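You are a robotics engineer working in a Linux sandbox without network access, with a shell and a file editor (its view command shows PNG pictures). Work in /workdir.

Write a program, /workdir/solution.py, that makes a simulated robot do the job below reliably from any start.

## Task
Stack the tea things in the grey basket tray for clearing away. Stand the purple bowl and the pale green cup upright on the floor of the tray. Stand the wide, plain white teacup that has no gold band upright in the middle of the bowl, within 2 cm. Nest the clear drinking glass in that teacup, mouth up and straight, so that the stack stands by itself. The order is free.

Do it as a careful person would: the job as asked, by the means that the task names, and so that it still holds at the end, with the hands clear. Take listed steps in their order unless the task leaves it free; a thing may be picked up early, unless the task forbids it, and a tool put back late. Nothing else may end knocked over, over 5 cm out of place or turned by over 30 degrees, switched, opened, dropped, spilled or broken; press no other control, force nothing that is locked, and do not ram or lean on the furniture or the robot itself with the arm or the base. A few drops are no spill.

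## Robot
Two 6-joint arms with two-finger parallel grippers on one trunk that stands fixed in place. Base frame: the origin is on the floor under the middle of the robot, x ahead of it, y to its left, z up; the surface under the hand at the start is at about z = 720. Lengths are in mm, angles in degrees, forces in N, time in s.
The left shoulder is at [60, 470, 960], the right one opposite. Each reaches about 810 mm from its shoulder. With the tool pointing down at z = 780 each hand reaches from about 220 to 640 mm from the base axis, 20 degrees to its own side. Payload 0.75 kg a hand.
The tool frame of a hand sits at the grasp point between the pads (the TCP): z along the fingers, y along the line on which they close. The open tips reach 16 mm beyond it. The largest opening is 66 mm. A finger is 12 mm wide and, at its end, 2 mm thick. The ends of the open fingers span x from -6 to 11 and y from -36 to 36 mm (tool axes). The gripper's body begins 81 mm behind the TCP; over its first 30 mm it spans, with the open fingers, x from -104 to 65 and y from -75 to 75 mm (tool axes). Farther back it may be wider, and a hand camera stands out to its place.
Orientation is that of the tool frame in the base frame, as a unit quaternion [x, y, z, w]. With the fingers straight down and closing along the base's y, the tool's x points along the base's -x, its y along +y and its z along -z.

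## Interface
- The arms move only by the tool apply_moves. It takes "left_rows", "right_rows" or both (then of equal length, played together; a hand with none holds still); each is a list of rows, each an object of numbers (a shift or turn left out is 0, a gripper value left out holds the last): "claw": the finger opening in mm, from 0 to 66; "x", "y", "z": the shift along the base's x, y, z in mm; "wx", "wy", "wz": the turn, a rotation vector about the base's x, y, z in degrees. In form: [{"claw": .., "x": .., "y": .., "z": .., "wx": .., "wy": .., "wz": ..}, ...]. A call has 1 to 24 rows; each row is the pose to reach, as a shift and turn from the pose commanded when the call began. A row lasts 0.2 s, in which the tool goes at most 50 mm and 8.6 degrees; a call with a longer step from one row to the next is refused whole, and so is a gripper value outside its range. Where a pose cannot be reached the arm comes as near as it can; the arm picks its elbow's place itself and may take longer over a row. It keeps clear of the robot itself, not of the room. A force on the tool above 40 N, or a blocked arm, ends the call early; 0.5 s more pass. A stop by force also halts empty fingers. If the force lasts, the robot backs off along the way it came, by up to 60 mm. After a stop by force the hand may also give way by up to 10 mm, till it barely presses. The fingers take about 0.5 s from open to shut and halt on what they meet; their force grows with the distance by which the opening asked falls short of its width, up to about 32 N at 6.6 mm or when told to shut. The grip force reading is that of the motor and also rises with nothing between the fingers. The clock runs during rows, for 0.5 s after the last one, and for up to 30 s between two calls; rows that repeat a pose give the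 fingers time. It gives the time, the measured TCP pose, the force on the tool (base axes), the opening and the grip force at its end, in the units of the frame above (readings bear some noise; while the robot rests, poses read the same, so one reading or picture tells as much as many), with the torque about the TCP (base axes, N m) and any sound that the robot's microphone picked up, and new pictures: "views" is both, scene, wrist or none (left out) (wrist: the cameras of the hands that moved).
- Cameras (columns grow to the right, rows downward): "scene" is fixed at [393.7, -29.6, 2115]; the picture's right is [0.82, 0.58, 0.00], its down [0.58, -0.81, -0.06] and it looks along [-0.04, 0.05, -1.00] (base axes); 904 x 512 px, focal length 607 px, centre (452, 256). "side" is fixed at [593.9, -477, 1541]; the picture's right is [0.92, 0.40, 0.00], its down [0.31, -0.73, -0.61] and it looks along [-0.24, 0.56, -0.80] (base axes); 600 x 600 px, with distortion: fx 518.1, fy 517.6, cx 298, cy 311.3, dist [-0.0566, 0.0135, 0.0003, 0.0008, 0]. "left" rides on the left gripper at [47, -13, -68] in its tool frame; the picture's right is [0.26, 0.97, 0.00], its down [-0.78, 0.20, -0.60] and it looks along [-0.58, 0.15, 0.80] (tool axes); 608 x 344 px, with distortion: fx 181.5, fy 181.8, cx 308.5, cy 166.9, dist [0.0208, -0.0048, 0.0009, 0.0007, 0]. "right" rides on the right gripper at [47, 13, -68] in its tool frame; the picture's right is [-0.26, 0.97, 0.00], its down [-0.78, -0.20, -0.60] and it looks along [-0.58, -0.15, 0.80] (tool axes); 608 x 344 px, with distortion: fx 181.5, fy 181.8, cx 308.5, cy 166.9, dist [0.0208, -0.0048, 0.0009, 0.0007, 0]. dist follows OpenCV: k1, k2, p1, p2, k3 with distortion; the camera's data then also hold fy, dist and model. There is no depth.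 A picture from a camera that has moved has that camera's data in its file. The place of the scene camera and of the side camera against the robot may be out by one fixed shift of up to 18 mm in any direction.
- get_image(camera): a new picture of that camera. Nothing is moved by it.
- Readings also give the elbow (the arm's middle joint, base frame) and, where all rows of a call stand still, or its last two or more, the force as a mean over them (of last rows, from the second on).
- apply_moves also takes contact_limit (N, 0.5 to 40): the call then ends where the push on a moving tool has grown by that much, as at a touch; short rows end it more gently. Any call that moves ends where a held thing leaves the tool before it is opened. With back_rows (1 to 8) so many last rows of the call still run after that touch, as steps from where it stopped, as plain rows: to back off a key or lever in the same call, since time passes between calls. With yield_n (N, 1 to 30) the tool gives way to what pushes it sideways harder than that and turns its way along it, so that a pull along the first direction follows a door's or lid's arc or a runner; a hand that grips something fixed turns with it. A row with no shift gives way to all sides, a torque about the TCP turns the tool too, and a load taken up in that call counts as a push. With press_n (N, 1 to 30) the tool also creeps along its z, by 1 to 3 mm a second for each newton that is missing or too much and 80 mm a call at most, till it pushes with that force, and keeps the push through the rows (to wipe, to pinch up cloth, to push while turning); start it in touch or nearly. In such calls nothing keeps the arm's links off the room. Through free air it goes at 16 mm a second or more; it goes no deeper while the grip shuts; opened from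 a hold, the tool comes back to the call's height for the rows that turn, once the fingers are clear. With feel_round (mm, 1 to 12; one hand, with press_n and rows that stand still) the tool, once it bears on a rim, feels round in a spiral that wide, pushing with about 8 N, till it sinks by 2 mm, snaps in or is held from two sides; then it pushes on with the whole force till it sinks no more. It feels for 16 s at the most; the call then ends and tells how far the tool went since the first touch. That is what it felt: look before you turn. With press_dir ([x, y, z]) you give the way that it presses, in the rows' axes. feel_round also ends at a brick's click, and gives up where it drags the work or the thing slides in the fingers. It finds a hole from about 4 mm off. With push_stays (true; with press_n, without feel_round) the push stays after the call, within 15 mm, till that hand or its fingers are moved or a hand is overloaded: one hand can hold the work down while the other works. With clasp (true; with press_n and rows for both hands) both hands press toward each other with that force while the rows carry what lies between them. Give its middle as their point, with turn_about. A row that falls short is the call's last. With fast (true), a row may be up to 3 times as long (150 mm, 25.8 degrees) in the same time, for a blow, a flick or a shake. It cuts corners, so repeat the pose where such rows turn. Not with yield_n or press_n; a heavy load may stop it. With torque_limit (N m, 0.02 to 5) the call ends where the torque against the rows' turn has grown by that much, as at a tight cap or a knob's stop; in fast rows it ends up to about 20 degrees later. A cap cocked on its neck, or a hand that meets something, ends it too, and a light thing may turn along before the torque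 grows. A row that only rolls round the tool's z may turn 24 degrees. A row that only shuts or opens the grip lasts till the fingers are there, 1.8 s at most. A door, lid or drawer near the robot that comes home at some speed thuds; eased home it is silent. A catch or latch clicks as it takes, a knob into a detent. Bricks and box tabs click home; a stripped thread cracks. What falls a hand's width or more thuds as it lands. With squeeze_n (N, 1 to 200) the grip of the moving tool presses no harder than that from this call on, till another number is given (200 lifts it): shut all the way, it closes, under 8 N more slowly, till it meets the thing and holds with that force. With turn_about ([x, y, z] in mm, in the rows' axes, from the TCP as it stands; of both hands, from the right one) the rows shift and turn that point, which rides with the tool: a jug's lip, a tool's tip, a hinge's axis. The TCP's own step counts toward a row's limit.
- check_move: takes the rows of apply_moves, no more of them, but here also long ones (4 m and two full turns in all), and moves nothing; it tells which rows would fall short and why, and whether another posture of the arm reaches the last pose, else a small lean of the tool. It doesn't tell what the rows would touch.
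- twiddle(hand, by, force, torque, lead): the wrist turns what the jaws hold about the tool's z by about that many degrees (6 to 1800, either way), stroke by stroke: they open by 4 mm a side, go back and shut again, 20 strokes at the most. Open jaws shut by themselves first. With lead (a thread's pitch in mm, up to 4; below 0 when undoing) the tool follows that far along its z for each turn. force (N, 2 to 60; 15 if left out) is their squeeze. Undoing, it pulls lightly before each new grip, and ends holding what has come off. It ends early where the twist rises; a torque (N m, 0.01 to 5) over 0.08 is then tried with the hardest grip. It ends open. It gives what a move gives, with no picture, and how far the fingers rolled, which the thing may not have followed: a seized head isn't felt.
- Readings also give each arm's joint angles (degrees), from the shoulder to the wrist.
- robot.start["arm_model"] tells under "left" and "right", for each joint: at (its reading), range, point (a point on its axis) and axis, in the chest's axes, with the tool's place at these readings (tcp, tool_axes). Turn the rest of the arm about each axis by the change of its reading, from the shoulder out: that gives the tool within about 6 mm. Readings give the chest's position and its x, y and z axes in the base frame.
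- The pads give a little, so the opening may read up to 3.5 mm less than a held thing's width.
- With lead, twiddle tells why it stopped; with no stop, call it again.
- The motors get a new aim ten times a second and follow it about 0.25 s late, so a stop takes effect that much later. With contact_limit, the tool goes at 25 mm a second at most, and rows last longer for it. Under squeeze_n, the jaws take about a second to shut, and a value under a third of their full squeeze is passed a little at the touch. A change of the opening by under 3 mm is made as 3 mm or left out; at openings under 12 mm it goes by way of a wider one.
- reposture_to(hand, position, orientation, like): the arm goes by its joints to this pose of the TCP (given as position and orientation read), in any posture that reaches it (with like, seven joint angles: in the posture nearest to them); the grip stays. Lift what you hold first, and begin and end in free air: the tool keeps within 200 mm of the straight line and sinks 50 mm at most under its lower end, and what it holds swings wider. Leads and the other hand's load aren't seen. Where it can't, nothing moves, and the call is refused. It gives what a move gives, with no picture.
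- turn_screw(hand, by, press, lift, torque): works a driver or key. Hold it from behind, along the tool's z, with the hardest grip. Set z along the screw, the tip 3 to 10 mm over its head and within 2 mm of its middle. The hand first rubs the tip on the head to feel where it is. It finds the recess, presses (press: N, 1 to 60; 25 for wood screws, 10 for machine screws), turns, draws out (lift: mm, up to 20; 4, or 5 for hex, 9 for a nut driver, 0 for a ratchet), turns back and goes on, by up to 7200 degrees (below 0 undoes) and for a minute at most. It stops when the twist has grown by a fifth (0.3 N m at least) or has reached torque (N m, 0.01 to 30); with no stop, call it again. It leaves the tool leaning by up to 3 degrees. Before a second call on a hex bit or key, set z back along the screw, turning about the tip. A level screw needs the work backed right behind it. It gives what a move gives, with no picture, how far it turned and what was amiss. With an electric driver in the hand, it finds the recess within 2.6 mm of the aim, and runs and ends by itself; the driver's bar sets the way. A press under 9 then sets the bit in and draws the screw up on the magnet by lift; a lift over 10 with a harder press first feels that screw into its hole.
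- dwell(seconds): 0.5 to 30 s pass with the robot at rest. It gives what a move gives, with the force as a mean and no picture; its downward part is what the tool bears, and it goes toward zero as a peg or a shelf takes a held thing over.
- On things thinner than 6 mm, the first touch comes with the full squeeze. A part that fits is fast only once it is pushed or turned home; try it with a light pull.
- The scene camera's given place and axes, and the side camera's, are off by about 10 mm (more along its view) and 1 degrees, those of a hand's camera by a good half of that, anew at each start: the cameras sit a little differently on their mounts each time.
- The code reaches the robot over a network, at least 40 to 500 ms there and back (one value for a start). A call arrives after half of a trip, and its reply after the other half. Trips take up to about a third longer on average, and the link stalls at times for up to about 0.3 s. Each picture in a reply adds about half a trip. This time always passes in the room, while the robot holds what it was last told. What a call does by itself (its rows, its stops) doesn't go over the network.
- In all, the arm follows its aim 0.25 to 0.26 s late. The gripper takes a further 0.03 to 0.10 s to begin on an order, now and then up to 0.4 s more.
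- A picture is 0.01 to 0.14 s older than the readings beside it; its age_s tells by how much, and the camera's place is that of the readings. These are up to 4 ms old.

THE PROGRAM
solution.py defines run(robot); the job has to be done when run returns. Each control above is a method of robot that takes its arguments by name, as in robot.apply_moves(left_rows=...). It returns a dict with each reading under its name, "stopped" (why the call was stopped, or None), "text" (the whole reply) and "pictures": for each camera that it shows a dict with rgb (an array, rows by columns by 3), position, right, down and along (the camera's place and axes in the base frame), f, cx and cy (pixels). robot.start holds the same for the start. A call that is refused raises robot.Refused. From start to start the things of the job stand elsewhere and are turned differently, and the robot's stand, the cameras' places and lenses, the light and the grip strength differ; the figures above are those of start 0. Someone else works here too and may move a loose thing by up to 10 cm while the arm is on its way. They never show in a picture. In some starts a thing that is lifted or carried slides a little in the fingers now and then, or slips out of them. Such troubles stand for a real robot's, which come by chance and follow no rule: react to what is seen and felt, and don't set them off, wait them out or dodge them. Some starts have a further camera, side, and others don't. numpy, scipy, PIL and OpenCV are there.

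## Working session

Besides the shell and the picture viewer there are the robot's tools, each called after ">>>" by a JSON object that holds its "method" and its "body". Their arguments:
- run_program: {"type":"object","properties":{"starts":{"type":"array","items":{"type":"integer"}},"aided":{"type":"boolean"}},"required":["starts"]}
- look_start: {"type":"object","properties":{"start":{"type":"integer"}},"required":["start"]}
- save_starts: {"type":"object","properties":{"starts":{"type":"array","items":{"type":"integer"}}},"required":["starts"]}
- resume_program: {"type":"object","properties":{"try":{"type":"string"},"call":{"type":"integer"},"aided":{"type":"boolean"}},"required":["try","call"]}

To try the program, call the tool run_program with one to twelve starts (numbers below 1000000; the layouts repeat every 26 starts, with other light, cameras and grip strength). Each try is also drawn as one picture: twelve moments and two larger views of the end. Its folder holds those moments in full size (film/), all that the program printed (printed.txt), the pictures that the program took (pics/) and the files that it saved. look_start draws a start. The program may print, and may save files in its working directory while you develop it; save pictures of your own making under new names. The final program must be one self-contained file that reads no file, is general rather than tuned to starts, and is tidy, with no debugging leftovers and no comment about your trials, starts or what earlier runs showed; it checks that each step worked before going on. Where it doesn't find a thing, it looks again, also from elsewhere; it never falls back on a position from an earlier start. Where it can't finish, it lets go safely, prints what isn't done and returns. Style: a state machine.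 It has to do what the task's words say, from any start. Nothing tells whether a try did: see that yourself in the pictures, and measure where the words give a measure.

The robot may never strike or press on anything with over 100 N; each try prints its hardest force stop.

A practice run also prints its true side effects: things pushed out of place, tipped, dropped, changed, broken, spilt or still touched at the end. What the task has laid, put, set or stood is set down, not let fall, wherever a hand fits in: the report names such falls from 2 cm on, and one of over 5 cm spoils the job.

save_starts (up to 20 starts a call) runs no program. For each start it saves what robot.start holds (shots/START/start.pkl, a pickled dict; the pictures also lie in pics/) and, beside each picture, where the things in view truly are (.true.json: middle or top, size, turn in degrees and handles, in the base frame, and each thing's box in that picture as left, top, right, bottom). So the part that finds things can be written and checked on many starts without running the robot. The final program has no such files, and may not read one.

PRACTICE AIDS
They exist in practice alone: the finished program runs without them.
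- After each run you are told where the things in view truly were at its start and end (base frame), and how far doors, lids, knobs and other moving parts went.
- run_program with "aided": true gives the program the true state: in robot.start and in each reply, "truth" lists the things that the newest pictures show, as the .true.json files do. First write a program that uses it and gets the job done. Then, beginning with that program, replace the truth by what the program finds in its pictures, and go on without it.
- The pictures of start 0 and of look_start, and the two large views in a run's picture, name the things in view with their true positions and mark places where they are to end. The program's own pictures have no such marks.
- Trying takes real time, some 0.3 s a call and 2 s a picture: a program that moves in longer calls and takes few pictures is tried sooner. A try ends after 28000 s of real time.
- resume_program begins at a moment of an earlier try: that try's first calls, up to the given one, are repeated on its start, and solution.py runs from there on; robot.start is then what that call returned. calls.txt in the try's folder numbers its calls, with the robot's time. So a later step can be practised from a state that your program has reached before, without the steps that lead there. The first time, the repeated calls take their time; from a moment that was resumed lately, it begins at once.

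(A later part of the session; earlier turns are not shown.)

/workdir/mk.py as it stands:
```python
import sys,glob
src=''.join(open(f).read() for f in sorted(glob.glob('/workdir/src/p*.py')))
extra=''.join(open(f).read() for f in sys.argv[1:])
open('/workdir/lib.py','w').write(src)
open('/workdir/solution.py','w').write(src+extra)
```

>>> {"method": "run_program", "body": {"starts": [236,237,238,239,240,241], "aided": true}}

```text
start 236: the program ran to its end; ended at 450 s after 218 calls; force stops 0; side effects: none; picture: runs/052_start236/film.png
truly, at the start (base frame, mm): purple plastic bowl middle [325.0, 306.0, 760.0], turned -27.0 degrees; grey basket tray top [440.0, 0.0, 723.0], turned -90.0 degrees; gold-banded cup middle [435.0, -254.0, 755.0], turned -90.0 degrees; teacup middle [520.0, 228.0, 751.0], turned -90.0 degrees; purple tub top [325.0, 306.0, 724.0], turned -27.0 degrees; drinking glass middle [320.0, -240.0, 774.0], turned -90.0 degrees; teacup top [520.0, 240.0, 727.0], turned -90.0 degrees; grey basket tray middle [440.0, 0.0, 754.0], turned -90.0 degrees; pink tea box lid middle [520.0, -405.0, 765.0], turned 25.0 degrees; small paper scrap middle [654.0, -23.0, 721.0], its own corners [[649.0, -12.0, 721.0], [649.0, -34.0, 721.0], [659.0, -34.0, 721.0], [659.0, -12.0, 720.0]], 100% lying open; pink tea box middle [520.0, -405.0, 743.0], turned 25.0 degrees
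truly, at the end (base frame, mm): purple plastic bowl middle [376.0, 2.0, 763.0], turned -162.0 degrees; grey basket tray top [440.0, 0.0, 723.0], turned -90.0 degrees; gold-banded cup middle [525.0, -55.0, 758.0], turned 15.0 degrees; teacup middle [378.0, -7.0, 758.0], turned -123.0 degrees; purple tub top [376.0, 2.0, 727.0], turned -162.0 degrees; drinking glass middle [385.0, 3.0, 793.0], turned -20.0 degrees; teacup top [385.0, 3.0, 734.0], turned -123.0 degrees; left zip lip middle [231.0, -595.0, 723.0], turned -86.0 degrees; pink tea box lid middle [520.0, -405.0, 765.0], turned 25.0 degrees; clear zip bag middle [298.0, -650.0, 727.0]; middle zip lip middle [235.0, -655.0, 723.0], turned -86.0 degrees; pink tea box middle [520.0, -405.0, 743.0], turned 25.0 degrees; pink sugar box lid middle [565.0, -500.0, 765.0], turned 28.0 degrees; bag clip arm middle [482.0, -613.0, 725.0], turned to 0.0 degrees (shut 0.0, open 70.0); right zip lip middle [239.0, -714.0, 723.0], turned -86.0 degrees; yellow bag clip middle [483.0, -619.0, 725.0], turned 62.0 degrees
truly, parts that move: bag clip catch turns from 0 (shut) to 35 (open) degrees: -0 at the start, -0 to -0 on the way, -0 at the end; bag clip arm turns from 0 (shut) to 70 (open) degrees: 0 at the start, 0 to 0 on the way, 0 at the end
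lift: staged fall

start 237: the program ran to its end; ended at 496 s after 241 calls; force stops 0; side effects: none; picture: runs/052_start237/film.png
truly, at the start (base frame, mm): purple plastic bowl middle [340.0, 277.0, 760.0], turned -121.0 degrees; grey basket tray top [376.0, -15.0, 723.0], turned -94.0 degrees; gold-banded cup middle [435.0, -254.0, 755.0], turned -90.0 degrees; teacup middle [520.0, 228.0, 751.0], turned -90.0 degrees; purple tub top [340.0, 277.0, 724.0], turned -121.0 degrees; drinking glass middle [320.0, -240.0, 774.0], turned -90.0 degrees; teacup top [520.0, 240.0, 727.0], turned -90.0 degrees; grey basket tray middle [376.0, -15.0, 754.0], turned -94.0 degrees; paper napkin middle [627.0, 403.0, 725.0], its own corners [[582.0, 457.0, 724.0], [599.0, 340.0, 725.0], [672.0, 350.0, 725.0], [656.0, 467.0, 725.0]], 100% lying open; paper napkin middle [630.0, 407.0, 724.0], its own corners [[587.0, 461.0, 724.0], [599.0, 344.0, 724.0], [673.0, 352.0, 724.0], [661.0, 469.0, 724.0]], 100% lying open; paper napkin middle [636.0, 399.0, 724.0], its own corners [[600.0, 458.0, 724.0], [599.0, 340.0, 724.0], [673.0, 340.0, 724.0], [674.0, 458.0, 724.0]], 100% lying open; small paper scrap middle [654.0, -23.0, 721.0], its own corners [[649.0, -12.0, 721.0], [649.0, -34.0, 721.0], [659.0, -34.0, 721.0], [659.0, -12.0, 720.0]], 100% lying open; pink tea box lid middle [520.0, -405.0, 765.0], turned 25.0 degrees
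truly, at the end (base frame, mm): purple plastic bowl middle [319.0, -3.0, 763.0], turned -121.0 degrees; grey basket tray top [376.0, -15.0, 723.0], turned -94.0 degrees; gold-banded cup middle [462.0, -73.0, 758.0], turned 28.0 degrees; teacup middle [319.0, -15.0, 758.0], turned -119.0 degrees; purple tub top [319.0, -3.0, 727.0], turned -121.0 degrees; drinking glass middle [325.0, -4.0, 793.0], turned -19.0 degrees; teacup top [325.0, -4.0, 734.0], turned -119.0 degrees; left zip lip middle [231.0, -595.0, 723.0], turned -86.0 degrees; clear zip bag middle [298.0, -650.0, 727.0]; pink tea box lid middle [520.0, -405.0, 765.0], turned 25.0 degrees; middle zip lip middle [235.0, -655.0, 723.0], turned -86.0 degrees; pink tea box middle [520.0, -405.0, 743.0], turned 25.0 degrees; pink sugar box lid middle [565.0, -500.0, 765.0], turned 28.0 degrees; right zip lip middle [239.0, -714.0, 723.0], turned -86.0 degrees; bag clip arm middle [482.0, -614.0, 725.0], turned to 0.0 degrees (shut 0.0, open 70.0); yellow bag clip middle [483.0, -619.0, 725.0], turned 62.0 degrees
truly, parts that move: bag clip catch turns from 0 (shut) to 35 (open) degrees: -0 at the start, -0 to -0 on the way, -0 at the end; bag clip arm turns from 0 (shut) to 70 (open) degrees: 0 at the start, 0 to 0 on the way, 0 at the end
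lift: staged fall

start 238: the program ran to its end; ended at 450 s after 228 calls; force stops 0; side effects: none; picture: runs/052_start238/film.png
truly, at the start (base frame, mm): purple plastic bowl middle [314.0, 345.0, 760.0], turned -143.0 degrees; grey basket tray top [413.0, -83.0, 723.0], turned 82.0 degrees; gold-banded cup middle [435.0, -304.0, 755.0], turned -90.0 degrees; teacup middle [520.0, 178.0, 751.0], turned -90.0 degrees; purple tub top [314.0, 345.0, 724.0], turned -143.0 degrees; drinking glass middle [320.0, -290.0, 774.0], turned -90.0 degrees; teacup top [520.0, 190.0, 727.0], turned -90.0 degrees; grey basket tray middle [413.0, -83.0, 754.0], turned 82.0 degrees; paper napkin middle [627.0, 353.0, 725.0], its own corners [[582.0, 407.0, 724.0], [599.0, 290.0, 725.0], [672.0, 300.0, 725.0], [656.0, 417.0, 725.0]], 100% lying open; small paper scrap middle [654.0, -73.0, 721.0], its own corners [[649.0, -62.0, 721.0], [649.0, -84.0, 721.0], [659.0, -84.0, 721.0], [659.0, -62.0, 720.0]], 100% lying open; paper napkin middle [630.0, 357.0, 724.0], its own corners [[587.0, 411.0, 724.0], [599.0, 294.0, 724.0], [673.0, 302.0, 724.0], [661.0, 419.0, 724.0]], 100% lying open; paper napkin middle [636.0, 349.0, 724.0], its own corners [[600.0, 408.0, 724.0], [599.0, 290.0, 724.0], [673.0, 290.0, 724.0], [673.0, 408.0, 724.0]], 100% lying open; pink tea box lid middle [520.0, -455.0, 765.0], turned 25.0 degrees
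truly, at the end (base frame, mm): purple plastic bowl middle [352.0, -53.0, 763.0], turned -38.0 degrees; grey basket tray top [413.0, -83.0, 723.0], turned 82.0 degrees; gold-banded cup middle [492.0, -152.0, 758.0], turned -29.0 degrees; teacup middle [347.0, -63.0, 758.0], turned -131.0 degrees; purple tub top [351.0, -53.0, 727.0], turned -38.0 degrees; drinking glass middle [356.0, -53.0, 792.0], turned -79.0 degrees; teacup top [355.0, -54.0, 734.0], turned -131.0 degrees; pink tea box lid middle [520.0, -455.0, 765.0], turned 25.0 degrees; left zip lip middle [231.0, -645.0, 723.0], turned -86.0 degrees; pink tea box middle [520.0, -455.0, 743.0], turned 25.0 degrees; clear zip bag middle [298.0, -700.0, 727.0]; middle zip lip middle [235.0, -705.0, 723.0], turned -86.0 degrees; pink sugar box lid middle [565.0, -550.0, 765.0], turned 28.0 degrees; bag clip catch middle [505.0, -622.0, 725.0], turned to -0.0 degrees (shut 0.0, open 35.0); pink sugar box middle [565.0, -550.0, 743.0], turned 28.0 degrees; bag clip arm middle [482.0, -664.0, 725.0], turned to 0.0 degrees (shut 0.0, open 70.0)
truly, parts that move: bag clip catch turns from 0 (shut) to 35 (open) degrees: -0 at the start, -0 to -0 on the way, -0 at the end; bag clip arm turns from 0 (shut) to 70 (open) degrees: 0 at the start, 0 to 0 on the way, 0 at the end
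approach: the pale green cup is not where it was
lift: staged fall

start 239: the program ran to its end; ended at 449 s after 216 calls; force stops 0; side effects: none; picture: runs/052_start239/film.png
truly, at the start (base frame, mm): purple plastic bowl middle [324.0, 354.0, 760.0], turned 135.0 degrees; grey basket tray top [448.0, -22.0, 723.0], turned -79.0 degrees; gold-banded cup middle [435.0, -254.0, 755.0], turned -90.0 degrees; teacup middle [520.0, 228.0, 751.0], turned -90.0 degrees; purple tub top [324.0, 354.0, 724.0], turned 135.0 degrees; drinking glass middle [320.0, -240.0, 774.0], turned -90.0 degrees; teacup top [520.0, 240.0, 727.0], turned -90.0 degrees; grey basket tray middle [448.0, -22.0, 754.0], turned -79.0 degrees; small paper scrap middle [654.0, -23.0, 721.0], its own corners [[649.0, -12.0, 721.0], [649.0, -34.0, 721.0], [659.0, -34.0, 721.0], [659.0, -12.0, 720.0]], 100% lying open; pink tea box lid middle [520.0, -405.0, 765.0], turned 25.0 degrees
truly, at the end (base frame, mm): purple plastic bowl middle [378.0, -14.0, 763.0], turned 164.0 degrees; grey basket tray top [448.0, -22.0, 723.0], turned -79.0 degrees; gold-banded cup middle [524.0, -57.0, 758.0], turned 47.0 degrees; teacup middle [380.0, -21.0, 758.0], turned -119.0 degrees; purple tub top [378.0, -14.0, 727.0], turned 164.0 degrees; drinking glass middle [386.0, -10.0, 793.0], turned -22.0 degrees; teacup top [386.0, -10.0, 734.0], turned -119.0 degrees; left zip lip middle [231.0, -595.0, 723.0], turned -86.0 degrees; clear zip bag middle [298.0, -650.0, 727.0]; pink tea box lid middle [520.0, -405.0, 765.0], turned 25.0 degrees; middle zip lip middle [235.0, -655.0, 723.0], turned -86.0 degrees; pink tea box middle [520.0, -405.0, 743.0], turned 25.0 degrees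; pink sugar box lid middle [565.0, -500.0, 765.0], turned 28.0 degrees; bag clip catch middle [505.0, -572.0, 725.0], turned to -0.0 degrees (shut 0.0, open 35.0); bag clip arm middle [482.0, -614.0, 725.0], turned to 0.0 degrees (shut 0.0, open 70.0); right zip lip middle [239.0, -714.0, 723.0], turned -86.0 degrees
truly, parts that move: bag clip catch turns from 0 (shut) to 35 (open) degrees: -0 at the start, -0 to -0 on the way, -0 at the end; bag clip arm turns from 0 (shut) to 70 (open) degrees: 0 at the start, 0 to 0 on the way, 0 at the end
lift: staged fall

start 240: the program ran to its end; ended at 508 s after 259 calls; force stops 0; side effects: none; picture: runs/052_start240/film.png
truly, at the start (base frame, mm): purple plastic bowl middle [340.0, 282.0, 760.0], turned 152.0 degrees; grey basket tray top [467.0, -19.0, 723.0], turned -91.0 degrees; gold-banded cup middle [435.0, -254.0, 755.0], turned -90.0 degrees; teacup middle [520.0, 228.0, 751.0], turned -90.0 degrees; purple tub top [340.0, 282.0, 724.0], turned 152.0 degrees; drinking glass middle [320.0, -240.0, 774.0], turned -90.0 degrees; teacup top [520.0, 240.0, 727.0], turned -90.0 degrees; grey basket tray middle [467.0, -19.0, 754.0], turned -91.0 degrees; small paper scrap middle [654.0, -23.0, 721.0], its own corners [[649.0, -12.0, 721.0], [649.0, -34.0, 721.0], [659.0, -34.0, 721.0], [659.0, -12.0, 720.0]], 100% lying open; pink tea box lid middle [520.0, -405.0, 765.0], turned 25.0 degrees; pink tea box middle [520.0, -405.0, 743.0], turned 25.0 degrees; black napkin holder middle [675.0, -335.0, 757.0], turned -140.0 degrees; gold-banded cup middle [750.0, -214.0, 755.0], turned -90.0 degrees; paper napkin middle [627.0, 404.0, 725.0], its own corners [[582.0, 457.0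, 724.0], [599.0, 340.0, 725.0], [672.0, 350.0, 725.0], [656.0, 467.0, 725.0]], 100% lying open; paper napkin middle [630.0, 407.0, 724.0], its own corners [[587.0, 462.0, 724.0], [599.0, 344.0, 724.0], [673.0, 352.0, 724.0], [660.0, 469.0, 724.0]], 100% lying open
truly, at the end (base frame, mm): purple plastic bowl middle [404.0, -2.0, 763.0], turned 31.0 degrees; grey basket tray top [467.0, -19.0, 723.0], turned -91.0 degrees; gold-banded cup middle [541.0, -87.0, 758.0], turned -15.0 degrees; teacup middle [404.0, -10.0, 758.0], turned -116.0 degrees; purple tub top [404.0, -2.0, 727.0], turned 31.0 degrees; drinking glass middle [410.0, 2.0, 793.0], turned -27.0 degrees; teacup top [410.0, 0.0, 734.0], turned -116.0 degrees; left zip lip middle [231.0, -595.0, 723.0], turned -86.0 degrees; clear zip bag middle [298.0, -650.0, 727.0]; pink tea box lid middle [520.0, -405.0, 765.0], turned 25.0 degrees; middle zip lip middle [235.0, -655.0, 723.0], turned -86.0 degrees; pink tea box middle [520.0, -405.0, 743.0], turned 25.0 degrees; pink sugar box lid middle [565.0, -500.0, 765.0], turned 28.0 degrees; right zip lip middle [239.0, -714.0, 723.0], turned -86.0 degrees; bag clip arm middle [482.0, -613.0, 725.0], turned to 0.0 degrees (shut 0.0, open 70.0); yellow bag clip middle [483.0, -619.0, 725.0], turned 62.0 degrees
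truly, parts that move: bag clip catch turns from 0 (shut) to 35 (open) degrees: -0 at the start, -0 to -0 on the way, -0 at the end; bag clip arm turns from 0 (shut) to 70 (open) degrees: 0 at the start, 0 to 0 on the way, 0 at the end
approach: the pale green cup is not where it was
lift: staged fall

start 241: the program ran to its end; ended at 506 s after 224 calls; force stops 0; side effects: none; picture: runs/052_start241/film.png
truly, at the start (base frame, mm): purple plastic bowl middle [319.0, 280.0, 760.0], turned -168.0 degrees; grey basket tray top [453.0, -52.0, 723.0], turned 93.0 degrees; gold-banded cup middle [435.0, -304.0, 755.0], turned -90.0 degrees; teacup middle [520.0, 178.0, 751.0], turned -90.0 degrees; purple tub top [319.0, 280.0, 724.0], turned -168.0 degrees; drinking glass middle [320.0, -290.0, 774.0], turned -90.0 degrees; teacup top [520.0, 190.0, 727.0], turned -90.0 degrees; grey basket tray middle [453.0, -52.0, 754.0], turned 93.0 degrees
truly, at the end (base frame, mm): purple plastic bowl middle [390.0, -28.0, 763.0], turned 72.0 degrees; grey basket tray top [454.0, -51.0, 723.0], turned 93.0 degrees; gold-banded cup middle [532.0, -113.0, 758.0], turned -23.0 degrees; teacup middle [386.0, -36.0, 758.0], turned -148.0 degrees; purple tub top [390.0, -28.0, 727.0], turned 72.0 degrees; drinking glass middle [396.0, -29.0, 793.0], turned 38.0 degrees; teacup top [396.0, -29.0, 734.0], turned -148.0 degrees; pink tea box lid middle [520.0, -455.0, 765.0], turned 25.0 degrees; left zip lip middle [231.0, -645.0, 723.0], turned -86.0 degrees; pink tea box middle [520.0, -455.0, 743.0], turned 25.0 degrees; clear zip bag middle [298.0, -700.0, 727.0]; middle zip lip middle [235.0, -705.0, 723.0], turned -86.0 degrees; pink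 sugar box lid middle [565.0, -550.0, 765.0], turned 28.0 degrees; bag clip catch middle [505.0, -622.0, 725.0], turned to -0.0 degrees (shut 0.0, open 35.0); bag clip arm middle [482.0, -663.0, 725.0], turned to 0.0 degrees (shut 0.0, open 70.0); pink sugar box middle [565.0, -550.0, 743.0], turned 28.0 degrees
truly, parts that move: bag clip catch turns from 0 (shut) to 35 (open) degrees: -0 at the start, -0 to -0 on the way, -0 at the end; bag clip arm turns from 0 (shut) to 70 (open) degrees: 0 at the start, 0 to 0 on the way, 0 at the end
approach: the pale green cup is not where it was
lift: staged fall
```

```bash
cd /workdir && python3 mk.py && wc -l solution.py && awk 'length>115' solution.py | wc -l && grep -c -E 'pickle|truth|STAGE|practice' solution.py; cp solution.py old/solution_053.py; python3 -c "import ast;ast.parse(open('solution.py').read())"
```

```text
1750 solution.py
0
0
```

>>> {"method": "run_program", "body": {"starts": [300,301,302,303,304,305,306,307,308,309,310,311]}}

```text
start 300: the program ran to its end; ended at 305 s after 169 calls; force stops 0; side effects: none; picture: runs/053_start300/film.png
truly, at the start (base frame, mm): purple plastic bowl middle [306.0, 253.0, 760.0], turned 148.0 degrees; grey basket tray top [421.0, -46.0, 723.0], turned -85.0 degrees; gold-banded cup middle [435.0, -304.0, 755.0], turned -90.0 degrees; teacup middle [520.0, 178.0, 751.0], turned -90.0 degrees; purple tub top [306.0, 253.0, 724.0], turned 148.0 degrees; drinking glass middle [320.0, -290.0, 774.0], turned -90.0 degrees; teacup top [520.0, 190.0, 727.0], turned -90.0 degrees; grey basket tray middle [421.0, -46.0, 754.0], turned -85.0 degrees; pink tea box lid middle [520.0, -455.0, 765.0], turned 25.0 degrees; small paper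 scrap middle [654.0, -73.0, 721.0], its own corners [[649.0, -62.0, 721.0], [649.0, -84.0, 721.0], [659.0, -84.0, 721.0], [659.0, -62.0, 720.0]], 100% lying open; pink tea box middle [520.0, -455.0, 743.0], turned 25.0 degrees; black napkin holder middle [675.0, -385.0, 757.0], turned -140.0 degrees; gold-banded cup middle [750.0, -264.0, 755.0], turned -90.0 degrees
truly, at the end (base frame, mm): purple plastic bowl middle [357.0, -29.0, 763.0], turned 177.0 degrees; grey basket tray top [421.0, -46.0, 723.0], turned -85.0 degrees; gold-banded cup middle [499.0, -87.0, 758.0], turned 64.0 degrees; teacup middle [355.0, -40.0, 758.0], turned -134.0 degrees; purple tub top [357.0, -29.0, 727.0], turned 177.0 degrees; drinking glass middle [364.0, -31.0, 793.0], turned 1.0 degrees; teacup top [364.0, -32.0, 734.0], turned -134.0 degrees; pink tea box lid middle [520.0, -455.0, 765.0], turned 25.0 degrees; left zip lip middle [231.0, -645.0, 723.0], turned -86.0 degrees; pink tea box middle [520.0, -455.0, 743.0], turned 25.0 degrees; clear zip bag middle [298.0, -700.0, 727.0]; pink sugar box lid middle [565.0, -550.0, 765.0], turned 28.0 degrees; middle zip lip middle [235.0, -705.0, 723.0], turned -86.0 degrees; bag clip catch middle [505.0, -622.0, 725.0], turned to -0.0 degrees (shut 0.0, open 35.0); pink sugar box middle [565.0, -550.0, 743.0], turned 28.0 degrees; bag clip arm middle [482.0, -664.0, 725.0], turned to 0.0 degrees (shut 0.0, open 70.0)
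truly, parts that move: bag clip catch turns from 0 (shut) to 35 (open) degrees: -0 at the start, -0 to -0 on the way, -0 at the end; bag clip arm turns from 0 (shut) to 70 (open) degrees: 0 at the start, 0 to 0 on the way, 0 at the end
approach: the pale green cup is not where it was

start 301: the program ran to its end; ended at 290 s after 155 calls; force stops 0; side effects: none; picture: runs/053_start301/film.png
truly, at the start (base frame, mm): purple plastic bowl middle [296.0, 297.0, 760.0], turned -150.0 degrees; grey basket tray top [440.0, 0.0, 723.0], turned -90.0 degrees; gold-banded cup middle [435.0, -254.0, 755.0], turned -90.0 degrees; teacup middle [520.0, 228.0, 751.0], turned -90.0 degrees; purple tub top [296.0, 297.0, 724.0], turned -150.0 degrees; drinking glass middle [320.0, -240.0, 774.0], turned -90.0 degrees; teacup top [520.0, 240.0, 727.0], turned -90.0 degrees; grey basket tray middle [440.0, 0.0, 754.0], turned -90.0 degrees
truly, at the end (base frame, mm): purple plastic bowl middle [377.0, -5.0, 763.0], turned 59.0 degrees; grey basket tray top [440.0, 0.0, 723.0], turned -90.0 degrees; gold-banded cup middle [528.0, -53.0, 758.0], turned 18.0 degrees; teacup middle [378.0, -13.0, 758.0], turned -117.0 degrees; purple tub top [377.0, -5.0, 727.0], turned 59.0 degrees; drinking glass middle [384.0, -3.0, 793.0], turned 13.0 degrees; teacup top [384.0, -3.0, 734.0], turned -117.0 degrees; left zip lip middle [231.0, -595.0, 723.0], turned -86.0 degrees; pink tea box lid middle [520.0, -405.0, 765.0], turned 25.0 degrees; clear zip bag middle [298.0, -650.0, 727.0]; middle zip lip middle [235.0, -655.0, 723.0], turned -86.0 degrees; pink tea box middle [520.0, -405.0, 743.0], turned 25.0 degrees; pink sugar box lid middle [565.0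, -500.0, 765.0], turned 28.0 degrees; bag clip catch middle [505.0, -572.0, 725.0], turned to -0.0 degrees (shut 0.0, open 35.0); bag clip arm middle [482.0, -613.0, 725.0], turned to 0.0 degrees (shut 0.0, open 70.0); right zip lip middle [239.0, -714.0, 723.0], turned -86.0 degrees
truly, parts that move: bag clip catch turns from 0 (shut) to 35 (open) degrees: -0 at the start, -0 to -0 on the way, -0 at the end; bag clip arm turns from 0 (shut) to 70 (open) degrees: 0 at the start, 0 to 0 on the way, 0 at the end

start 302: the program ran to its end; ended at 279 s after 157 calls; force stops 0; side effects: none; picture: runs/053_start302/film.png
truly, at the start (base frame, mm): purple plastic bowl middle [291.0, 324.0, 760.0], turned -78.0 degrees; grey basket tray top [379.0, -23.0, 723.0], turned 98.0 degrees; gold-banded cup middle [435.0, -254.0, 755.0], turned -90.0 degrees; teacup middle [520.0, 228.0, 751.0], turned -90.0 degrees; purple tub top [291.0, 324.0, 724.0], turned -78.0 degrees; drinking glass middle [320.0, -240.0, 774.0], turned -90.0 degrees; teacup top [520.0, 240.0, 727.0], turned -90.0 degrees; grey basket tray middle [379.0, -23.0, 754.0], turned 98.0 degrees
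truly, at the end (base frame, mm): purple plastic bowl middle [318.0, -14.0, 763.0], turned -47.0 degrees; grey basket tray top [379.0, -23.0, 723.0], turned 98.0 degrees; gold-banded cup middle [470.0, -59.0, 758.0], turned 46.0 degrees; teacup middle [318.0, -24.0, 758.0], turned -117.0 degrees; purple tub top [318.0, -14.0, 727.0], turned -47.0 degrees; drinking glass middle [324.0, -13.0, 793.0], turned -44.0 degrees; teacup top [324.0, -13.0, 734.0], turned -117.0 degrees; left zip lip middle [231.0, -595.0, 723.0], turned -86.0 degrees; clear zip bag middle [298.0, -650.0, 727.0]; middle zip lip middle [235.0, -655.0, 723.0], turned -86.0 degrees; pink tea box lid middle [520.0, -405.0, 765.0], turned 25.0 degrees; pink tea box middle [520.0, -405.0, 743.0], turned 25.0 degrees; right zip lip middle [239.0, -714.0, 723.0], turned -86.0 degrees; pink sugar box lid middle [565.0, -500.0, 765.0], turned 28.0 degrees; bag clip arm middle [482.0, -614.0, 725.0], turned to 0.0 degrees (shut 0.0, open 70.0); pink sugar box middle [565.0, -500.0, 743.0], turned 28.0 degrees
truly, parts that move: bag clip arm turns from 0 (shut) to 70 (open) degrees: 0 at the start, 0 to 0 on the way, 0 at the end; bag clip catch turns from 0 (shut) to 35 (open) degrees: -0 at the start, -0 to -0 on the way, -0 at the end

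start 303: the program ran to its end; ended at 314 s after 162 calls; force stops 0; side effects: none; picture: runs/053_start303/film.png
truly, at the start (base frame, mm): purple plastic bowl middle [312.0, 361.0, 760.0], turned 114.0 degrees; grey basket tray top [402.0, 52.0, 723.0], turned 91.0 degrees; gold-banded cup middle [435.0, -204.0, 755.0], turned -90.0 degrees; teacup middle [520.0, 278.0, 751.0], turned -90.0 degrees; purple tub top [312.0, 361.0, 724.0], turned 114.0 degrees; drinking glass middle [320.0, -190.0, 774.0], turned -90.0 degrees; teacup top [520.0, 290.0, 727.0], turned -90.0 degrees; grey basket tray middle [402.0, 52.0, 754.0], turned 91.0 degrees; paper napkin middle [627.0, 454.0, 725.0], its own corners [[582.0, 507.0, 724.0], [599.0, 390.0, 725.0], [672.0, 400.0, 725.0], [656.0, 517.0, 725.0]], 100% lying open; paper napkin middle [630.0, 457.0, 724.0], its own corners [[587.0, 512.0, 724.0], [599.0, 394.0, 724.0], [673.0, 402.0, 724.0], [660.0, 519.0, 724.0]], 100% lying open; paper napkin middle [636.0, 449.0, 724.0], its own corners [[599.0, 508.0, 724.0], [599.0, 390.0, 724.0], [673.0, 390.0, 724.0], [673.0, 508.0, 724.0]], 100% lying open; pink tea box lid middle [520.0, -355.0, 765.0], turned 25.0 degrees; small paper scrap middle [654.0, 27.0, 721.0], its own corners [[649.0, 38.0, 721.0], [649.0, 16.0, 721.0], [659.0, 16.0, 721.0], [659.0, 38.0, 720.0]], 100% lying open; pink tea box middle [520.0, -355.0, 743.0], turned 25.0 degrees
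truly, at the end (base frame, mm): purple plastic bowl middle [338.0, 34.0, 763.0], turned 116.0 degrees; grey basket tray top [402.0, 52.0, 723.0], turned 91.0 degrees; gold-banded cup middle [488.0, -7.0, 758.0], turned 14.0 degrees; teacup middle [338.0, 22.0, 758.0], turned -119.0 degrees; purple tub top [338.0, 34.0, 727.0], turned 116.0 degrees; drinking glass middle [344.0, 34.0, 793.0], turned -30.0 degrees; teacup top [344.0, 33.0, 734.0], turned -119.0 degrees; left zip lip middle [231.0, -545.0, 723.0], turned -86.0 degrees; clear zip bag middle [298.0, -600.0, 727.0]; middle zip lip middle [235.0, -605.0, 723.0], turned -86.0 degrees; pink tea box lid middle [520.0, -355.0, 765.0], turned 25.0 degrees; right zip lip middle [239.0, -664.0, 723.0], turned -86.0 degrees; bag clip arm middle [482.0, -563.0, 725.0], turned to 0.0 degrees (shut 0.0, open 70.0); bag clip catch middle [505.0, -522.0, 725.0], turned to -0.0 degrees (shut 0.0, open 35.0); yellow bag clip middle [483.0, -569.0, 725.0], turned 62.0 degrees; pink sugar box lid middle [565.0, -450.0, 765.0], turned 28.0 degrees
truly, parts that move: bag clip arm turns from 0 (shut) to 70 (open) degrees: 0 at the start, 0 to 0 on the way, 0 at the end; bag clip catch turns from 0 (shut) to 35 (open) degrees: -0 at the start, -0 to -0 on the way, -0 at the end

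start 304: the program ran to its end; ended at 325 s after 174 calls; force stops 0; side effects: none; picture: runs/053_start304/film.png
truly, at the start (base frame, mm): purple plastic bowl middle [282.0, 353.0, 760.0], turned -127.0 degrees; grey basket tray top [403.0, -18.0, 723.0], turned -85.0 degrees; gold-banded cup middle [435.0, -254.0, 755.0], turned -90.0 degrees; teacup middle [520.0, 228.0, 751.0], turned -90.0 degrees; purple tub top [282.0, 353.0, 724.0], turned -127.0 degrees; drinking glass middle [320.0, -240.0, 774.0], turned -90.0 degrees; teacup top [520.0, 240.0, 727.0], turned -90.0 degrees; grey basket tray middle [403.0, -18.0, 754.0], turned -85.0 degrees; small paper scrap middle [654.0, -23.0, 721.0], its own corners [[649.0, -12.0, 721.0], [649.0, -34.0, 721.0], [659.0, -34.0, 721.0], [659.0, -12.0, 720.0]], 100% lying open; pink tea box lid middle [520.0, -405.0, 765.0], turned 25.0 degrees; pink tea box middle [520.0, -405.0, 743.0], turned 25.0 degrees
truly, at the end (base frame, mm): purple plastic bowl middle [343.0, -7.0, 763.0], turned -79.0 degrees; grey basket tray top [403.0, -18.0, 723.0], turned -85.0 degrees; gold-banded cup middle [493.0, -65.0, 758.0], turned 24.0 degrees; teacup middle [341.0, -14.0, 758.0], turned -136.0 degrees; purple tub top [343.0, -7.0, 727.0], turned -79.0 degrees; drinking glass middle [350.0, -5.0, 793.0], turned -12.0 degrees; teacup top [349.0, -5.0, 734.0], turned -136.0 degrees; left zip lip middle [231.0, -595.0, 723.0], turned -86.0 degrees; pink tea box lid middle [520.0, -405.0, 765.0], turned 25.0 degrees; clear zip bag middle [298.0, -650.0, 727.0]; middle zip lip middle [235.0, -655.0, 723.0], turned -86.0 degrees; pink tea box middle [520.0, -405.0, 743.0], turned 25.0 degrees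; pink sugar box lid middle [565.0, -500.0, 765.0], turned 28.0 degrees; bag clip catch middle [505.0, -572.0, 725.0], turned to -0.0 degrees (shut 0.0, open 35.0); bag clip arm middle [482.0, -613.0, 725.0], turned to 0.0 degrees (shut 0.0, open 70.0); right zip lip middle [239.0, -714.0, 723.0], turned -86.0 degrees
truly, parts that move: bag clip catch turns from 0 (shut) to 35 (open) degrees: -0 at the start, -0 to -0 on the way, -0 at the end; bag clip arm turns from 0 (shut) to 70 (open) degrees: 0 at the start, 0 to 0 on the way, 0 at the end
approach: the white teacup is not where it was

start 305: the program ran to its end; ended at 316 s after 163 calls; force stops 0; side effects: none; picture: runs/053_start305/film.png
truly, at the start (base frame, mm): purple plastic bowl middle [302.0, 379.0, 760.0], turned 95.0 degrees; grey basket tray top [440.0, 0.0, 723.0], turned -90.0 degrees; gold-banded cup middle [435.0, -254.0, 755.0], turned -90.0 degrees; teacup middle [520.0, 228.0, 751.0], turned -90.0 degrees; purple tub top [302.0, 379.0, 724.0], turned 95.0 degrees; drinking glass middle [320.0, -240.0, 774.0], turned -90.0 degrees; teacup top [520.0, 240.0, 727.0], turned -90.0 degrees; grey basket tray middle [440.0, 0.0, 754.0], turned -90.0 degrees; paper napkin middle [627.0, 404.0, 725.0], its own corners [[582.0, 457.0, 724.0], [599.0, 340.0, 725.0], [672.0, 350.0, 725.0], [656.0, 467.0, 725.0]], 100% lying open; paper napkin middle [630.0, 407.0, 724.0], its own corners [[587.0, 462.0, 724.0], [599.0, 344.0, 724.0], [673.0, 352.0, 724.0], [660.0, 469.0, 724.0]], 100% lying open; paper napkin middle [636.0, 399.0, 724.0], its own corners [[599.0, 458.0, 724.0], [599.0, 340.0, 724.0], [673.0, 340.0, 724.0], [673.0, 458.0, 724.0]], 100% lying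 open
truly, at the end (base frame, mm): purple plastic bowl middle [375.0, -5.0, 763.0], turned -81.0 degrees; grey basket tray top [440.0, 0.0, 723.0], turned -90.0 degrees; gold-banded cup middle [521.0, -59.0, 758.0], turned 16.0 degrees; teacup middle [375.0, -18.0, 758.0], turned -121.0 degrees; purple tub top [375.0, -5.0, 727.0], turned -81.0 degrees; drinking glass middle [381.0, -7.0, 793.0], turned 1.0 degrees; teacup top [381.0, -8.0, 734.0], turned -121.0 degrees; left zip lip middle [231.0, -595.0, 723.0], turned -86.0 degrees; clear zip bag middle [298.0, -650.0, 727.0]; pink tea box lid middle [520.0, -405.0, 765.0], turned 25.0 degrees; middle zip lip middle [235.0, -655.0, 723.0], turned -86.0 degrees; pink tea box middle [520.0, -405.0, 743.0], turned 25.0 degrees; pink sugar box lid middle [565.0, -500.0, 765.0], turned 28.0 degrees; right zip lip middle [239.0, -714.0, 723.0], turned -86.0 degrees; bag clip arm middle [482.0, -613.0, 725.0], turned to 0.0 degrees (shut 0.0, open 70.0); yellow bag clip middle [483.0, -619.0, 725.0], turned 62.0 degrees
truly, parts that move: bag clip arm turns from 0 (shut) to 70 (open) degrees: 0 at the start, 0 to 0 on the way, 0 at the end; bag clip catch turns from 0 (shut) to 35 (open) degrees: -0 at the start, -0 to -0 on the way, -0 at the end

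start 306: the program ran to its end; ended at 314 s after 171 calls; force stops 0; side effects: none; picture: runs/053_start306/film.png
truly, at the start (base frame, mm): purple plastic bowl middle [290.0, 263.0, 760.0], turned -8.0 degrees; grey basket tray top [440.0, 0.0, 723.0], turned -90.0 degrees; gold-banded cup middle [435.0, -254.0, 755.0], turned -90.0 degrees; teacup middle [520.0, 228.0, 751.0], turned -90.0 degrees; purple tub top [290.0, 263.0, 724.0], turned -8.0 degrees; drinking glass middle [320.0, -240.0, 774.0], turned -90.0 degrees; teacup top [520.0, 240.0, 727.0], turned -90.0 degrees; grey basket tray middle [440.0, 0.0, 754.0], turned -90.0 degrees; paper napkin middle [627.0, 403.0, 725.0], its own corners [[582.0, 457.0, 724.0], [599.0, 340.0, 725.0], [672.0, 350.0, 725.0], [656.0, 467.0, 725.0]], 100% lying open; paper napkin middle [630.0, 407.0, 724.0], its own corners [[587.0, 461.0, 724.0], [599.0, 344.0, 724.0], [673.0, 352.0, 724.0], [661.0, 469.0, 724.0]], 100% lying open; paper napkin middle [636.0, 399.0, 724.0], its own corners [[600.0, 458.0, 724.0], [599.0, 340.0, 724.0], [673.0, 340.0, 724.0], [674.0, 458.0, 724.0]], 100% lying open; small paper scrap middle [654.0, -23.0, 721.0], its own corners [[649.0, -12.0, 721.0], [649.0, -34.0, 721.0], [659.0, -34.0, 721.0], [659.0, -12.0, 720.0]], 100% lying open; pink tea box lid middle [520.0, -405.0, 765.0], turned 25.0 degrees; pink tea box middle [520.0, -405.0, 743.0], turned 25.0 degrees; black napkin holder middle [675.0, -335.0, 757.0], turned -140.0 degrees; gold-banded cup middle [750.0, -214.0, 755.0], turned -90.0 degrees
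truly, at the end (base frame, mm): purple plastic bowl middle [375.0, -3.0, 763.0], turned -99.0 degrees; grey basket tray top [440.0, 0.0, 723.0], turned -90.0 degrees; gold-banded cup middle [519.0, -58.0, 758.0], turned 33.0 degrees; teacup middle [380.0, -13.0, 758.0], turned -117.0 degrees; purple tub top [375.0, -3.0, 727.0], turned -99.0 degrees; drinking glass middle [385.0, -2.0, 793.0], turned -2.0 degrees; teacup top [385.0, -2.0, 734.0], turned -117.0 degrees; left zip lip middle [231.0, -595.0, 723.0], turned -86.0 degrees; clear zip bag middle [298.0, -650.0, 727.0]; middle zip lip middle [235.0, -655.0, 723.0], turned -86.0 degrees; pink tea box lid middle [520.0, -405.0, 765.0], turned 25.0 degrees; pink tea box middle [520.0, -405.0, 743.0], turned 25.0 degrees; right zip lip middle [239.0, -714.0, 723.0], turned -86.0 degrees; pink sugar box lid middle [565.0, -500.0, 765.0], turned 28.0 degrees; bag clip catch middle [505.0, -572.0, 725.0], turned to -0.0 degrees (shut 0.0, open 35.0); bag clip arm middle [482.0, -614.0, 725.0], turned to 0.0 degrees (shut 0.0, open 70.0)
truly, parts that move: bag clip catch turns from 0 (shut) to 35 (open) degrees: -0 at the start, -0 to -0 on the way, -0 at the end; bag clip arm turns from 0 (shut) to 70 (open) degrees: 0 at the start, 0 to 0 on the way, 0 at the end
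approach: the purple bowl is not where it was

start 307: the program ran to its end; ended at 360 s after 157 calls; force stops 0; side effects: none; picture: runs/053_start307/film.png
truly, at the start (base frame, mm): purple plastic bowl middle [349.0, 276.0, 760.0], turned 6.0 degrees; grey basket tray top [440.0, 0.0, 723.0], turned -90.0 degrees; gold-banded cup middle [435.0, -254.0, 755.0], turned -90.0 degrees; teacup middle [520.0, 228.0, 751.0], turned -90.0 degrees; purple tub top [349.0, 276.0, 724.0], turned 6.0 degrees; drinking glass middle [320.0, -240.0, 774.0], turned -90.0 degrees; teacup top [520.0, 240.0, 727.0], turned -90.0 degrees; grey basket tray middle [440.0, 0.0, 754.0], turned -90.0 degrees
truly, at the end (base frame, mm): purple plastic bowl middle [378.0, 4.0, 763.0], turned -117.0 degrees; grey basket tray top [440.0, 0.0, 723.0], turned -90.0 degrees; gold-banded cup middle [524.0, -55.0, 758.0], turned 15.0 degrees; teacup middle [381.0, -9.0, 758.0], turned -117.0 degrees; purple tub top [378.0, 4.0, 727.0], turned -117.0 degrees; drinking glass middle [387.0, 3.0, 793.0], turned 17.0 degrees; teacup top [386.0, 2.0, 734.0], turned -117.0 degrees; left zip lip middle [231.0, -595.0, 723.0], turned -86.0 degrees; pink tea box lid middle [520.0, -405.0, 765.0], turned 25.0 degrees; clear zip bag middle [298.0, -650.0, 727.0]; middle zip lip middle [235.0, -655.0, 723.0], turned -86.0 degrees; pink tea box middle [520.0, -405.0, 743.0], turned 25.0 degrees; pink sugar box lid middle [565.0, -500.0, 765.0], turned 28.0 degrees; bag clip catch middle [505.0, -572.0, 725.0], turned to -0.0 degrees (shut 0.0, open 35.0); bag clip arm middle [482.0, -613.0, 725.0], turned to 0.0 degrees (shut 0.0, open 70.0); right zip lip middle [239.0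, -714.0, 723.0], turned -86.0 degrees
truly, parts that move: bag clip catch turns from 0 (shut) to 35 (open) degrees: -0 at the start, -0 to -0 on the way, -0 at the end; bag clip arm turns from 0 (shut) to 70 (open) degrees: 0 at the start, 0 to 0 on the way, 0 at the end

start 308: the program ran to its end; ended at 338 s after 182 calls; force stops 0; side effects: none; picture: runs/053_start308/film.png
truly, at the start (base frame, mm): purple plastic bowl middle [361.0, 234.0, 760.0], turned -96.0 degrees; grey basket tray top [449.0, -35.0, 723.0], turned 96.0 degrees; gold-banded cup middle [435.0, -254.0, 755.0], turned -90.0 degrees; teacup middle [520.0, 228.0, 751.0], turned -90.0 degrees; purple tub top [361.0, 234.0, 724.0], turned -96.0 degrees; drinking glass middle [320.0, -240.0, 774.0], turned -90.0 degrees; teacup top [520.0, 240.0, 727.0], turned -90.0 degrees; grey basket tray middle [449.0, -35.0, 754.0], turned 96.0 degrees; paper napkin middle [627.0, 403.0, 725.0], its own corners [[582.0, 457.0, 724.0], [599.0, 340.0, 725.0], [672.0, 350.0, 725.0], [656.0, 467.0, 725.0]], 100% lying open; paper napkin middle [630.0, 407.0, 724.0], its own corners [[587.0, 461.0, 724.0], [599.0, 344.0, 724.0], [673.0, 352.0, 724.0], [661.0, 469.0, 724.0]], 100% lying open; paper napkin middle [636.0, 399.0, 724.0], its own corners [[600.0, 458.0, 724.0], [599.0, 340.0, 724.0], [673.0, 340.0, 724.0], [674.0, 458.0, 724.0]], 100% lying open
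truly, at the end (base frame, mm): purple plastic bowl middle [381.0, -19.0, 763.0], turned -52.0 degrees; grey basket tray top [449.0, -35.0, 723.0], turned 96.0 degrees; gold-banded cup middle [520.0, -74.0, 758.0], turned 70.0 degrees; teacup middle [376.0, -29.0, 758.0], turned -133.0 degrees; purple tub top [381.0, -19.0, 727.0], turned -52.0 degrees; drinking glass middle [384.0, -20.0, 793.0], turned 28.0 degrees; teacup top [384.0, -21.0, 734.0], turned -133.0 degrees; left zip lip middle [231.0, -595.0, 723.0], turned -86.0 degrees; clear zip bag middle [298.0, -650.0, 727.0]; pink tea box lid middle [520.0, -405.0, 765.0], turned 25.0 degrees; middle zip lip middle [235.0, -655.0, 723.0], turned -86.0 degrees; pink tea box middle [520.0, -405.0, 743.0], turned 25.0 degrees; pink sugar box lid middle [565.0, -500.0, 765.0], turned 28.0 degrees; right zip lip middle [239.0, -714.0, 723.0], turned -86.0 degrees; pink sugar box middle [565.0, -500.0, 743.0], turned 28.0 degrees
truly, parts that move: bag clip catch turns from 0 (shut) to 35 (open) degrees: -0 at the start, -0 to -0 on the way, -0 at the end; bag clip arm turns from 0 (shut) to 70 (open) degrees: 0 at the start, 0 to 0 on the way, 0 at the end
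approach: the purple bowl is not where it was

start 309: the program ran to its end; ended at 350 s after 173 calls; force stops 0; side effects: none; picture: runs/053_start309/film.png
truly, at the start (base frame, mm): purple plastic bowl middle [324.0, 368.0, 760.0], turned -151.0 degrees; grey basket tray top [467.0, -37.0, 723.0], turned -91.0 degrees; gold-banded cup middle [435.0, -254.0, 755.0], turned -90.0 degrees; teacup middle [520.0, 228.0, 751.0], turned -90.0 degrees; purple tub top [324.0, 368.0, 724.0], turned -151.0 degrees; drinking glass middle [320.0, -240.0, 774.0], turned -90.0 degrees; teacup top [520.0, 240.0, 727.0], turned -90.0 degrees; grey basket tray middle [467.0, -37.0, 754.0], turned -91.0 degrees; pink tea box lid middle [520.0, -405.0, 765.0], turned 25.0 degrees; small paper scrap middle [654.0, -23.0, 721.0], its own corners [[649.0, -12.0, 721.0], [649.0, -34.0, 721.0], [659.0, -34.0, 721.0], [659.0, -12.0, 720.0]], 100% lying open
truly, at the end (base frame, mm): purple plastic bowl middle [403.0, -16.0, 763.0], turned 43.0 degrees; grey basket tray top [467.0, -37.0, 723.0], turned -91.0 degrees; gold-banded cup middle [531.0, -83.0, 758.0], turned 81.0 degrees; teacup middle [403.0, -26.0, 758.0], turned -134.0 degrees; purple tub top [403.0, -16.0, 727.0], turned 43.0 degrees; drinking glass middle [412.0, -17.0, 793.0], turned 18.0 degrees; teacup top [412.0, -18.0, 734.0], turned -134.0 degrees; left zip lip middle [231.0, -595.0, 723.0], turned -86.0 degrees; pink tea box lid middle [520.0, -405.0, 765.0], turned 25.0 degrees; clear zip bag middle [298.0, -650.0, 727.0]; middle zip lip middle [235.0, -655.0, 723.0], turned -86.0 degrees; pink tea box middle [520.0, -405.0, 743.0], turned 25.0 degrees; pink sugar box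 lid middle [565.0, -500.0, 765.0], turned 28.0 degrees; bag clip catch middle [505.0, -572.0, 725.0], turned to -0.0 degrees (shut 0.0, open 35.0); bag clip arm middle [482.0, -613.0, 725.0], turned to 0.0 degrees (shut 0.0, open 70.0); right zip lip middle [239.0, -714.0, 723.0], turned -86.0 degrees
truly, parts that move: bag clip catch turns from 0 (shut) to 35 (open) degrees: -0 at the start, -0 to -0 on the way, -0 at the end; bag clip arm turns from 0 (shut) to 70 (open) degrees: 0 at the start, 0 to 0 on the way, 0 at the end
approach: the purple bowl is not where it was

start 310: the program ran to its end; ended at 303 s after 170 calls; force stops 0; side effects: none; picture: runs/053_start310/film.png
truly, at the start (base frame, mm): purple plastic bowl middle [320.0, 282.0, 760.0], turned -33.0 degrees; grey basket tray top [440.0, -50.0, 723.0], turned -90.0 degrees; gold-banded cup middle [435.0, -304.0, 755.0], turned -90.0 degrees; teacup middle [520.0, 178.0, 751.0], turned -90.0 degrees; purple tub top [320.0, 282.0, 724.0], turned -33.0 degrees; drinking glass middle [320.0, -290.0, 774.0], turned -90.0 degrees; teacup top [520.0, 190.0, 727.0], turned -90.0 degrees; grey basket tray middle [440.0, -50.0, 754.0], turned -90.0 degrees; small paper scrap middle [654.0, -73.0, 721.0], its own corners [[649.0, -62.0, 721.0], [649.0, -84.0, 721.0], [659.0, -84.0, 721.0], [659.0, -62.0, 720.0]], 100% lying open
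truly, at the end (base frame, mm): purple plastic bowl middle [380.0, -30.0, 763.0], turned -154.0 degrees; grey basket tray top [440.0, -50.0, 723.0], turned -90.0 degrees; gold-banded cup middle [515.0, -121.0, 758.0], turned -59.0 degrees; teacup middle [379.0, -37.0, 758.0], turned -132.0 degrees; purple tub top [380.0, -30.0, 727.0], turned -154.0 degrees; drinking glass middle [387.0, -28.0, 793.0], turned 18.0 degrees; teacup top [387.0, -28.0, 734.0], turned -132.0 degrees; pink tea box lid middle [520.0, -455.0, 765.0], turned 25.0 degrees; left zip lip middle [231.0, -645.0, 723.0], turned -86.0 degrees; pink tea box middle [520.0, -455.0, 743.0], turned 25.0 degrees; clear zip bag middle [298.0, -700.0, 727.0]; middle zip lip middle [235.0, -705.0, 723.0], turned -86.0 degrees; pink sugar box lid middle [565.0, -550.0, 765.0], turned 28.0 degrees; pink sugar box middle [565.0, -550.0, 743.0], turned 28.0 degrees
truly, parts that move: bag clip catch turns from 0 (shut) to 35 (open) degrees: -0 at the start, -0 to -0 on the way, -0 at the end; bag clip arm turns from 0 (shut) to 70 (open) degrees: 0 at the start, 0 to 0 on the way, 0 at the end; kettle lid turns from 0 (shut) to 82 (open) degrees: -0 at the start, -0 to -0 on the way, -0 at the end
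approach: the pale green cup is not where it was

start 311: the program ran to its end; ended at 330 s after 162 calls; force stops 0; side effects: none; picture: runs/053_start311/film.png
truly, at the start (base frame, mm): purple plastic bowl middle [271.0, 349.0, 760.0], turned -125.0 degrees; grey basket tray top [455.0, 13.0, 723.0], turned -88.0 degrees; gold-banded cup middle [435.0, -254.0, 755.0], turned -90.0 degrees; teacup middle [520.0, 228.0, 751.0], turned -90.0 degrees; purple tub top [271.0, 349.0, 724.0], turned -125.0 degrees; drinking glass middle [320.0, -240.0, 774.0], turned -90.0 degrees; teacup top [520.0, 240.0, 727.0], turned -90.0 degrees; grey basket tray middle [455.0, 13.0, 754.0], turned -88.0 degrees; small paper scrap middle [654.0, -23.0, 721.0], its own corners [[649.0, -12.0, 721.0], [649.0, -34.0, 721.0], [659.0, -34.0, 721.0], [659.0, -12.0, 720.0]], 100% lying open; pink tea box lid middle [520.0, -405.0, 765.0], turned 25.0 degrees
truly, at the end (base frame, mm): purple plastic bowl middle [395.0, -3.0, 763.0], turned 56.0 degrees; grey basket tray top [455.0, 13.0, 723.0], turned -88.0 degrees; gold-banded cup middle [537.0, -38.0, 758.0], turned 54.0 degrees; teacup middle [397.0, -12.0, 758.0], turned -117.0 degrees; purple tub top [395.0, -3.0, 727.0], turned 56.0 degrees; drinking glass middle [402.0, -1.0, 793.0], turned 19.0 degrees; teacup top [402.0, -1.0, 734.0], turned -117.0 degrees; left zip lip middle [231.0, -595.0, 723.0], turned -86.0 degrees; clear zip bag middle [298.0, -650.0, 727.0]; pink tea box lid middle [520.0, -405.0, 765.0], turned 25.0 degrees; middle zip lip middle [235.0, -655.0, 723.0], turned -86.0 degrees; pink tea box middle [520.0, -405.0, 743.0], turned 25.0 degrees; pink sugar box lid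 middle [565.0, -500.0, 765.0], turned 28.0 degrees; right zip lip middle [239.0, -714.0, 723.0], turned -86.0 degrees; bag clip catch middle [505.0, -572.0, 725.0], turned to -0.0 degrees (shut 0.0, open 35.0); bag clip arm middle [482.0, -613.0, 725.0], turned to 0.0 degrees (shut 0.0, open 70.0)
truly, parts that move: bag clip catch turns from 0 (shut) to 35 (open) degrees: -0 at the start, -0 to -0 on the way, -0 at the end; bag clip arm turns from 0 (shut) to 70 (open) degrees: 0 at the start, 0 to 0 on the way, 0 at the end
```

```bash
cd /workdir && wc -l solution.py && cmp solution.py old/solution_053.py && echo same && ls runs | tail -15
```

```text
1750 solution.py
same
052_start240
052_start241
053_start300
053_start301
053_start302
053_start303
053_start304
053_start305
053_start306
053_start307
053_start308
053_start309
053_start310
053_start311
rep
```

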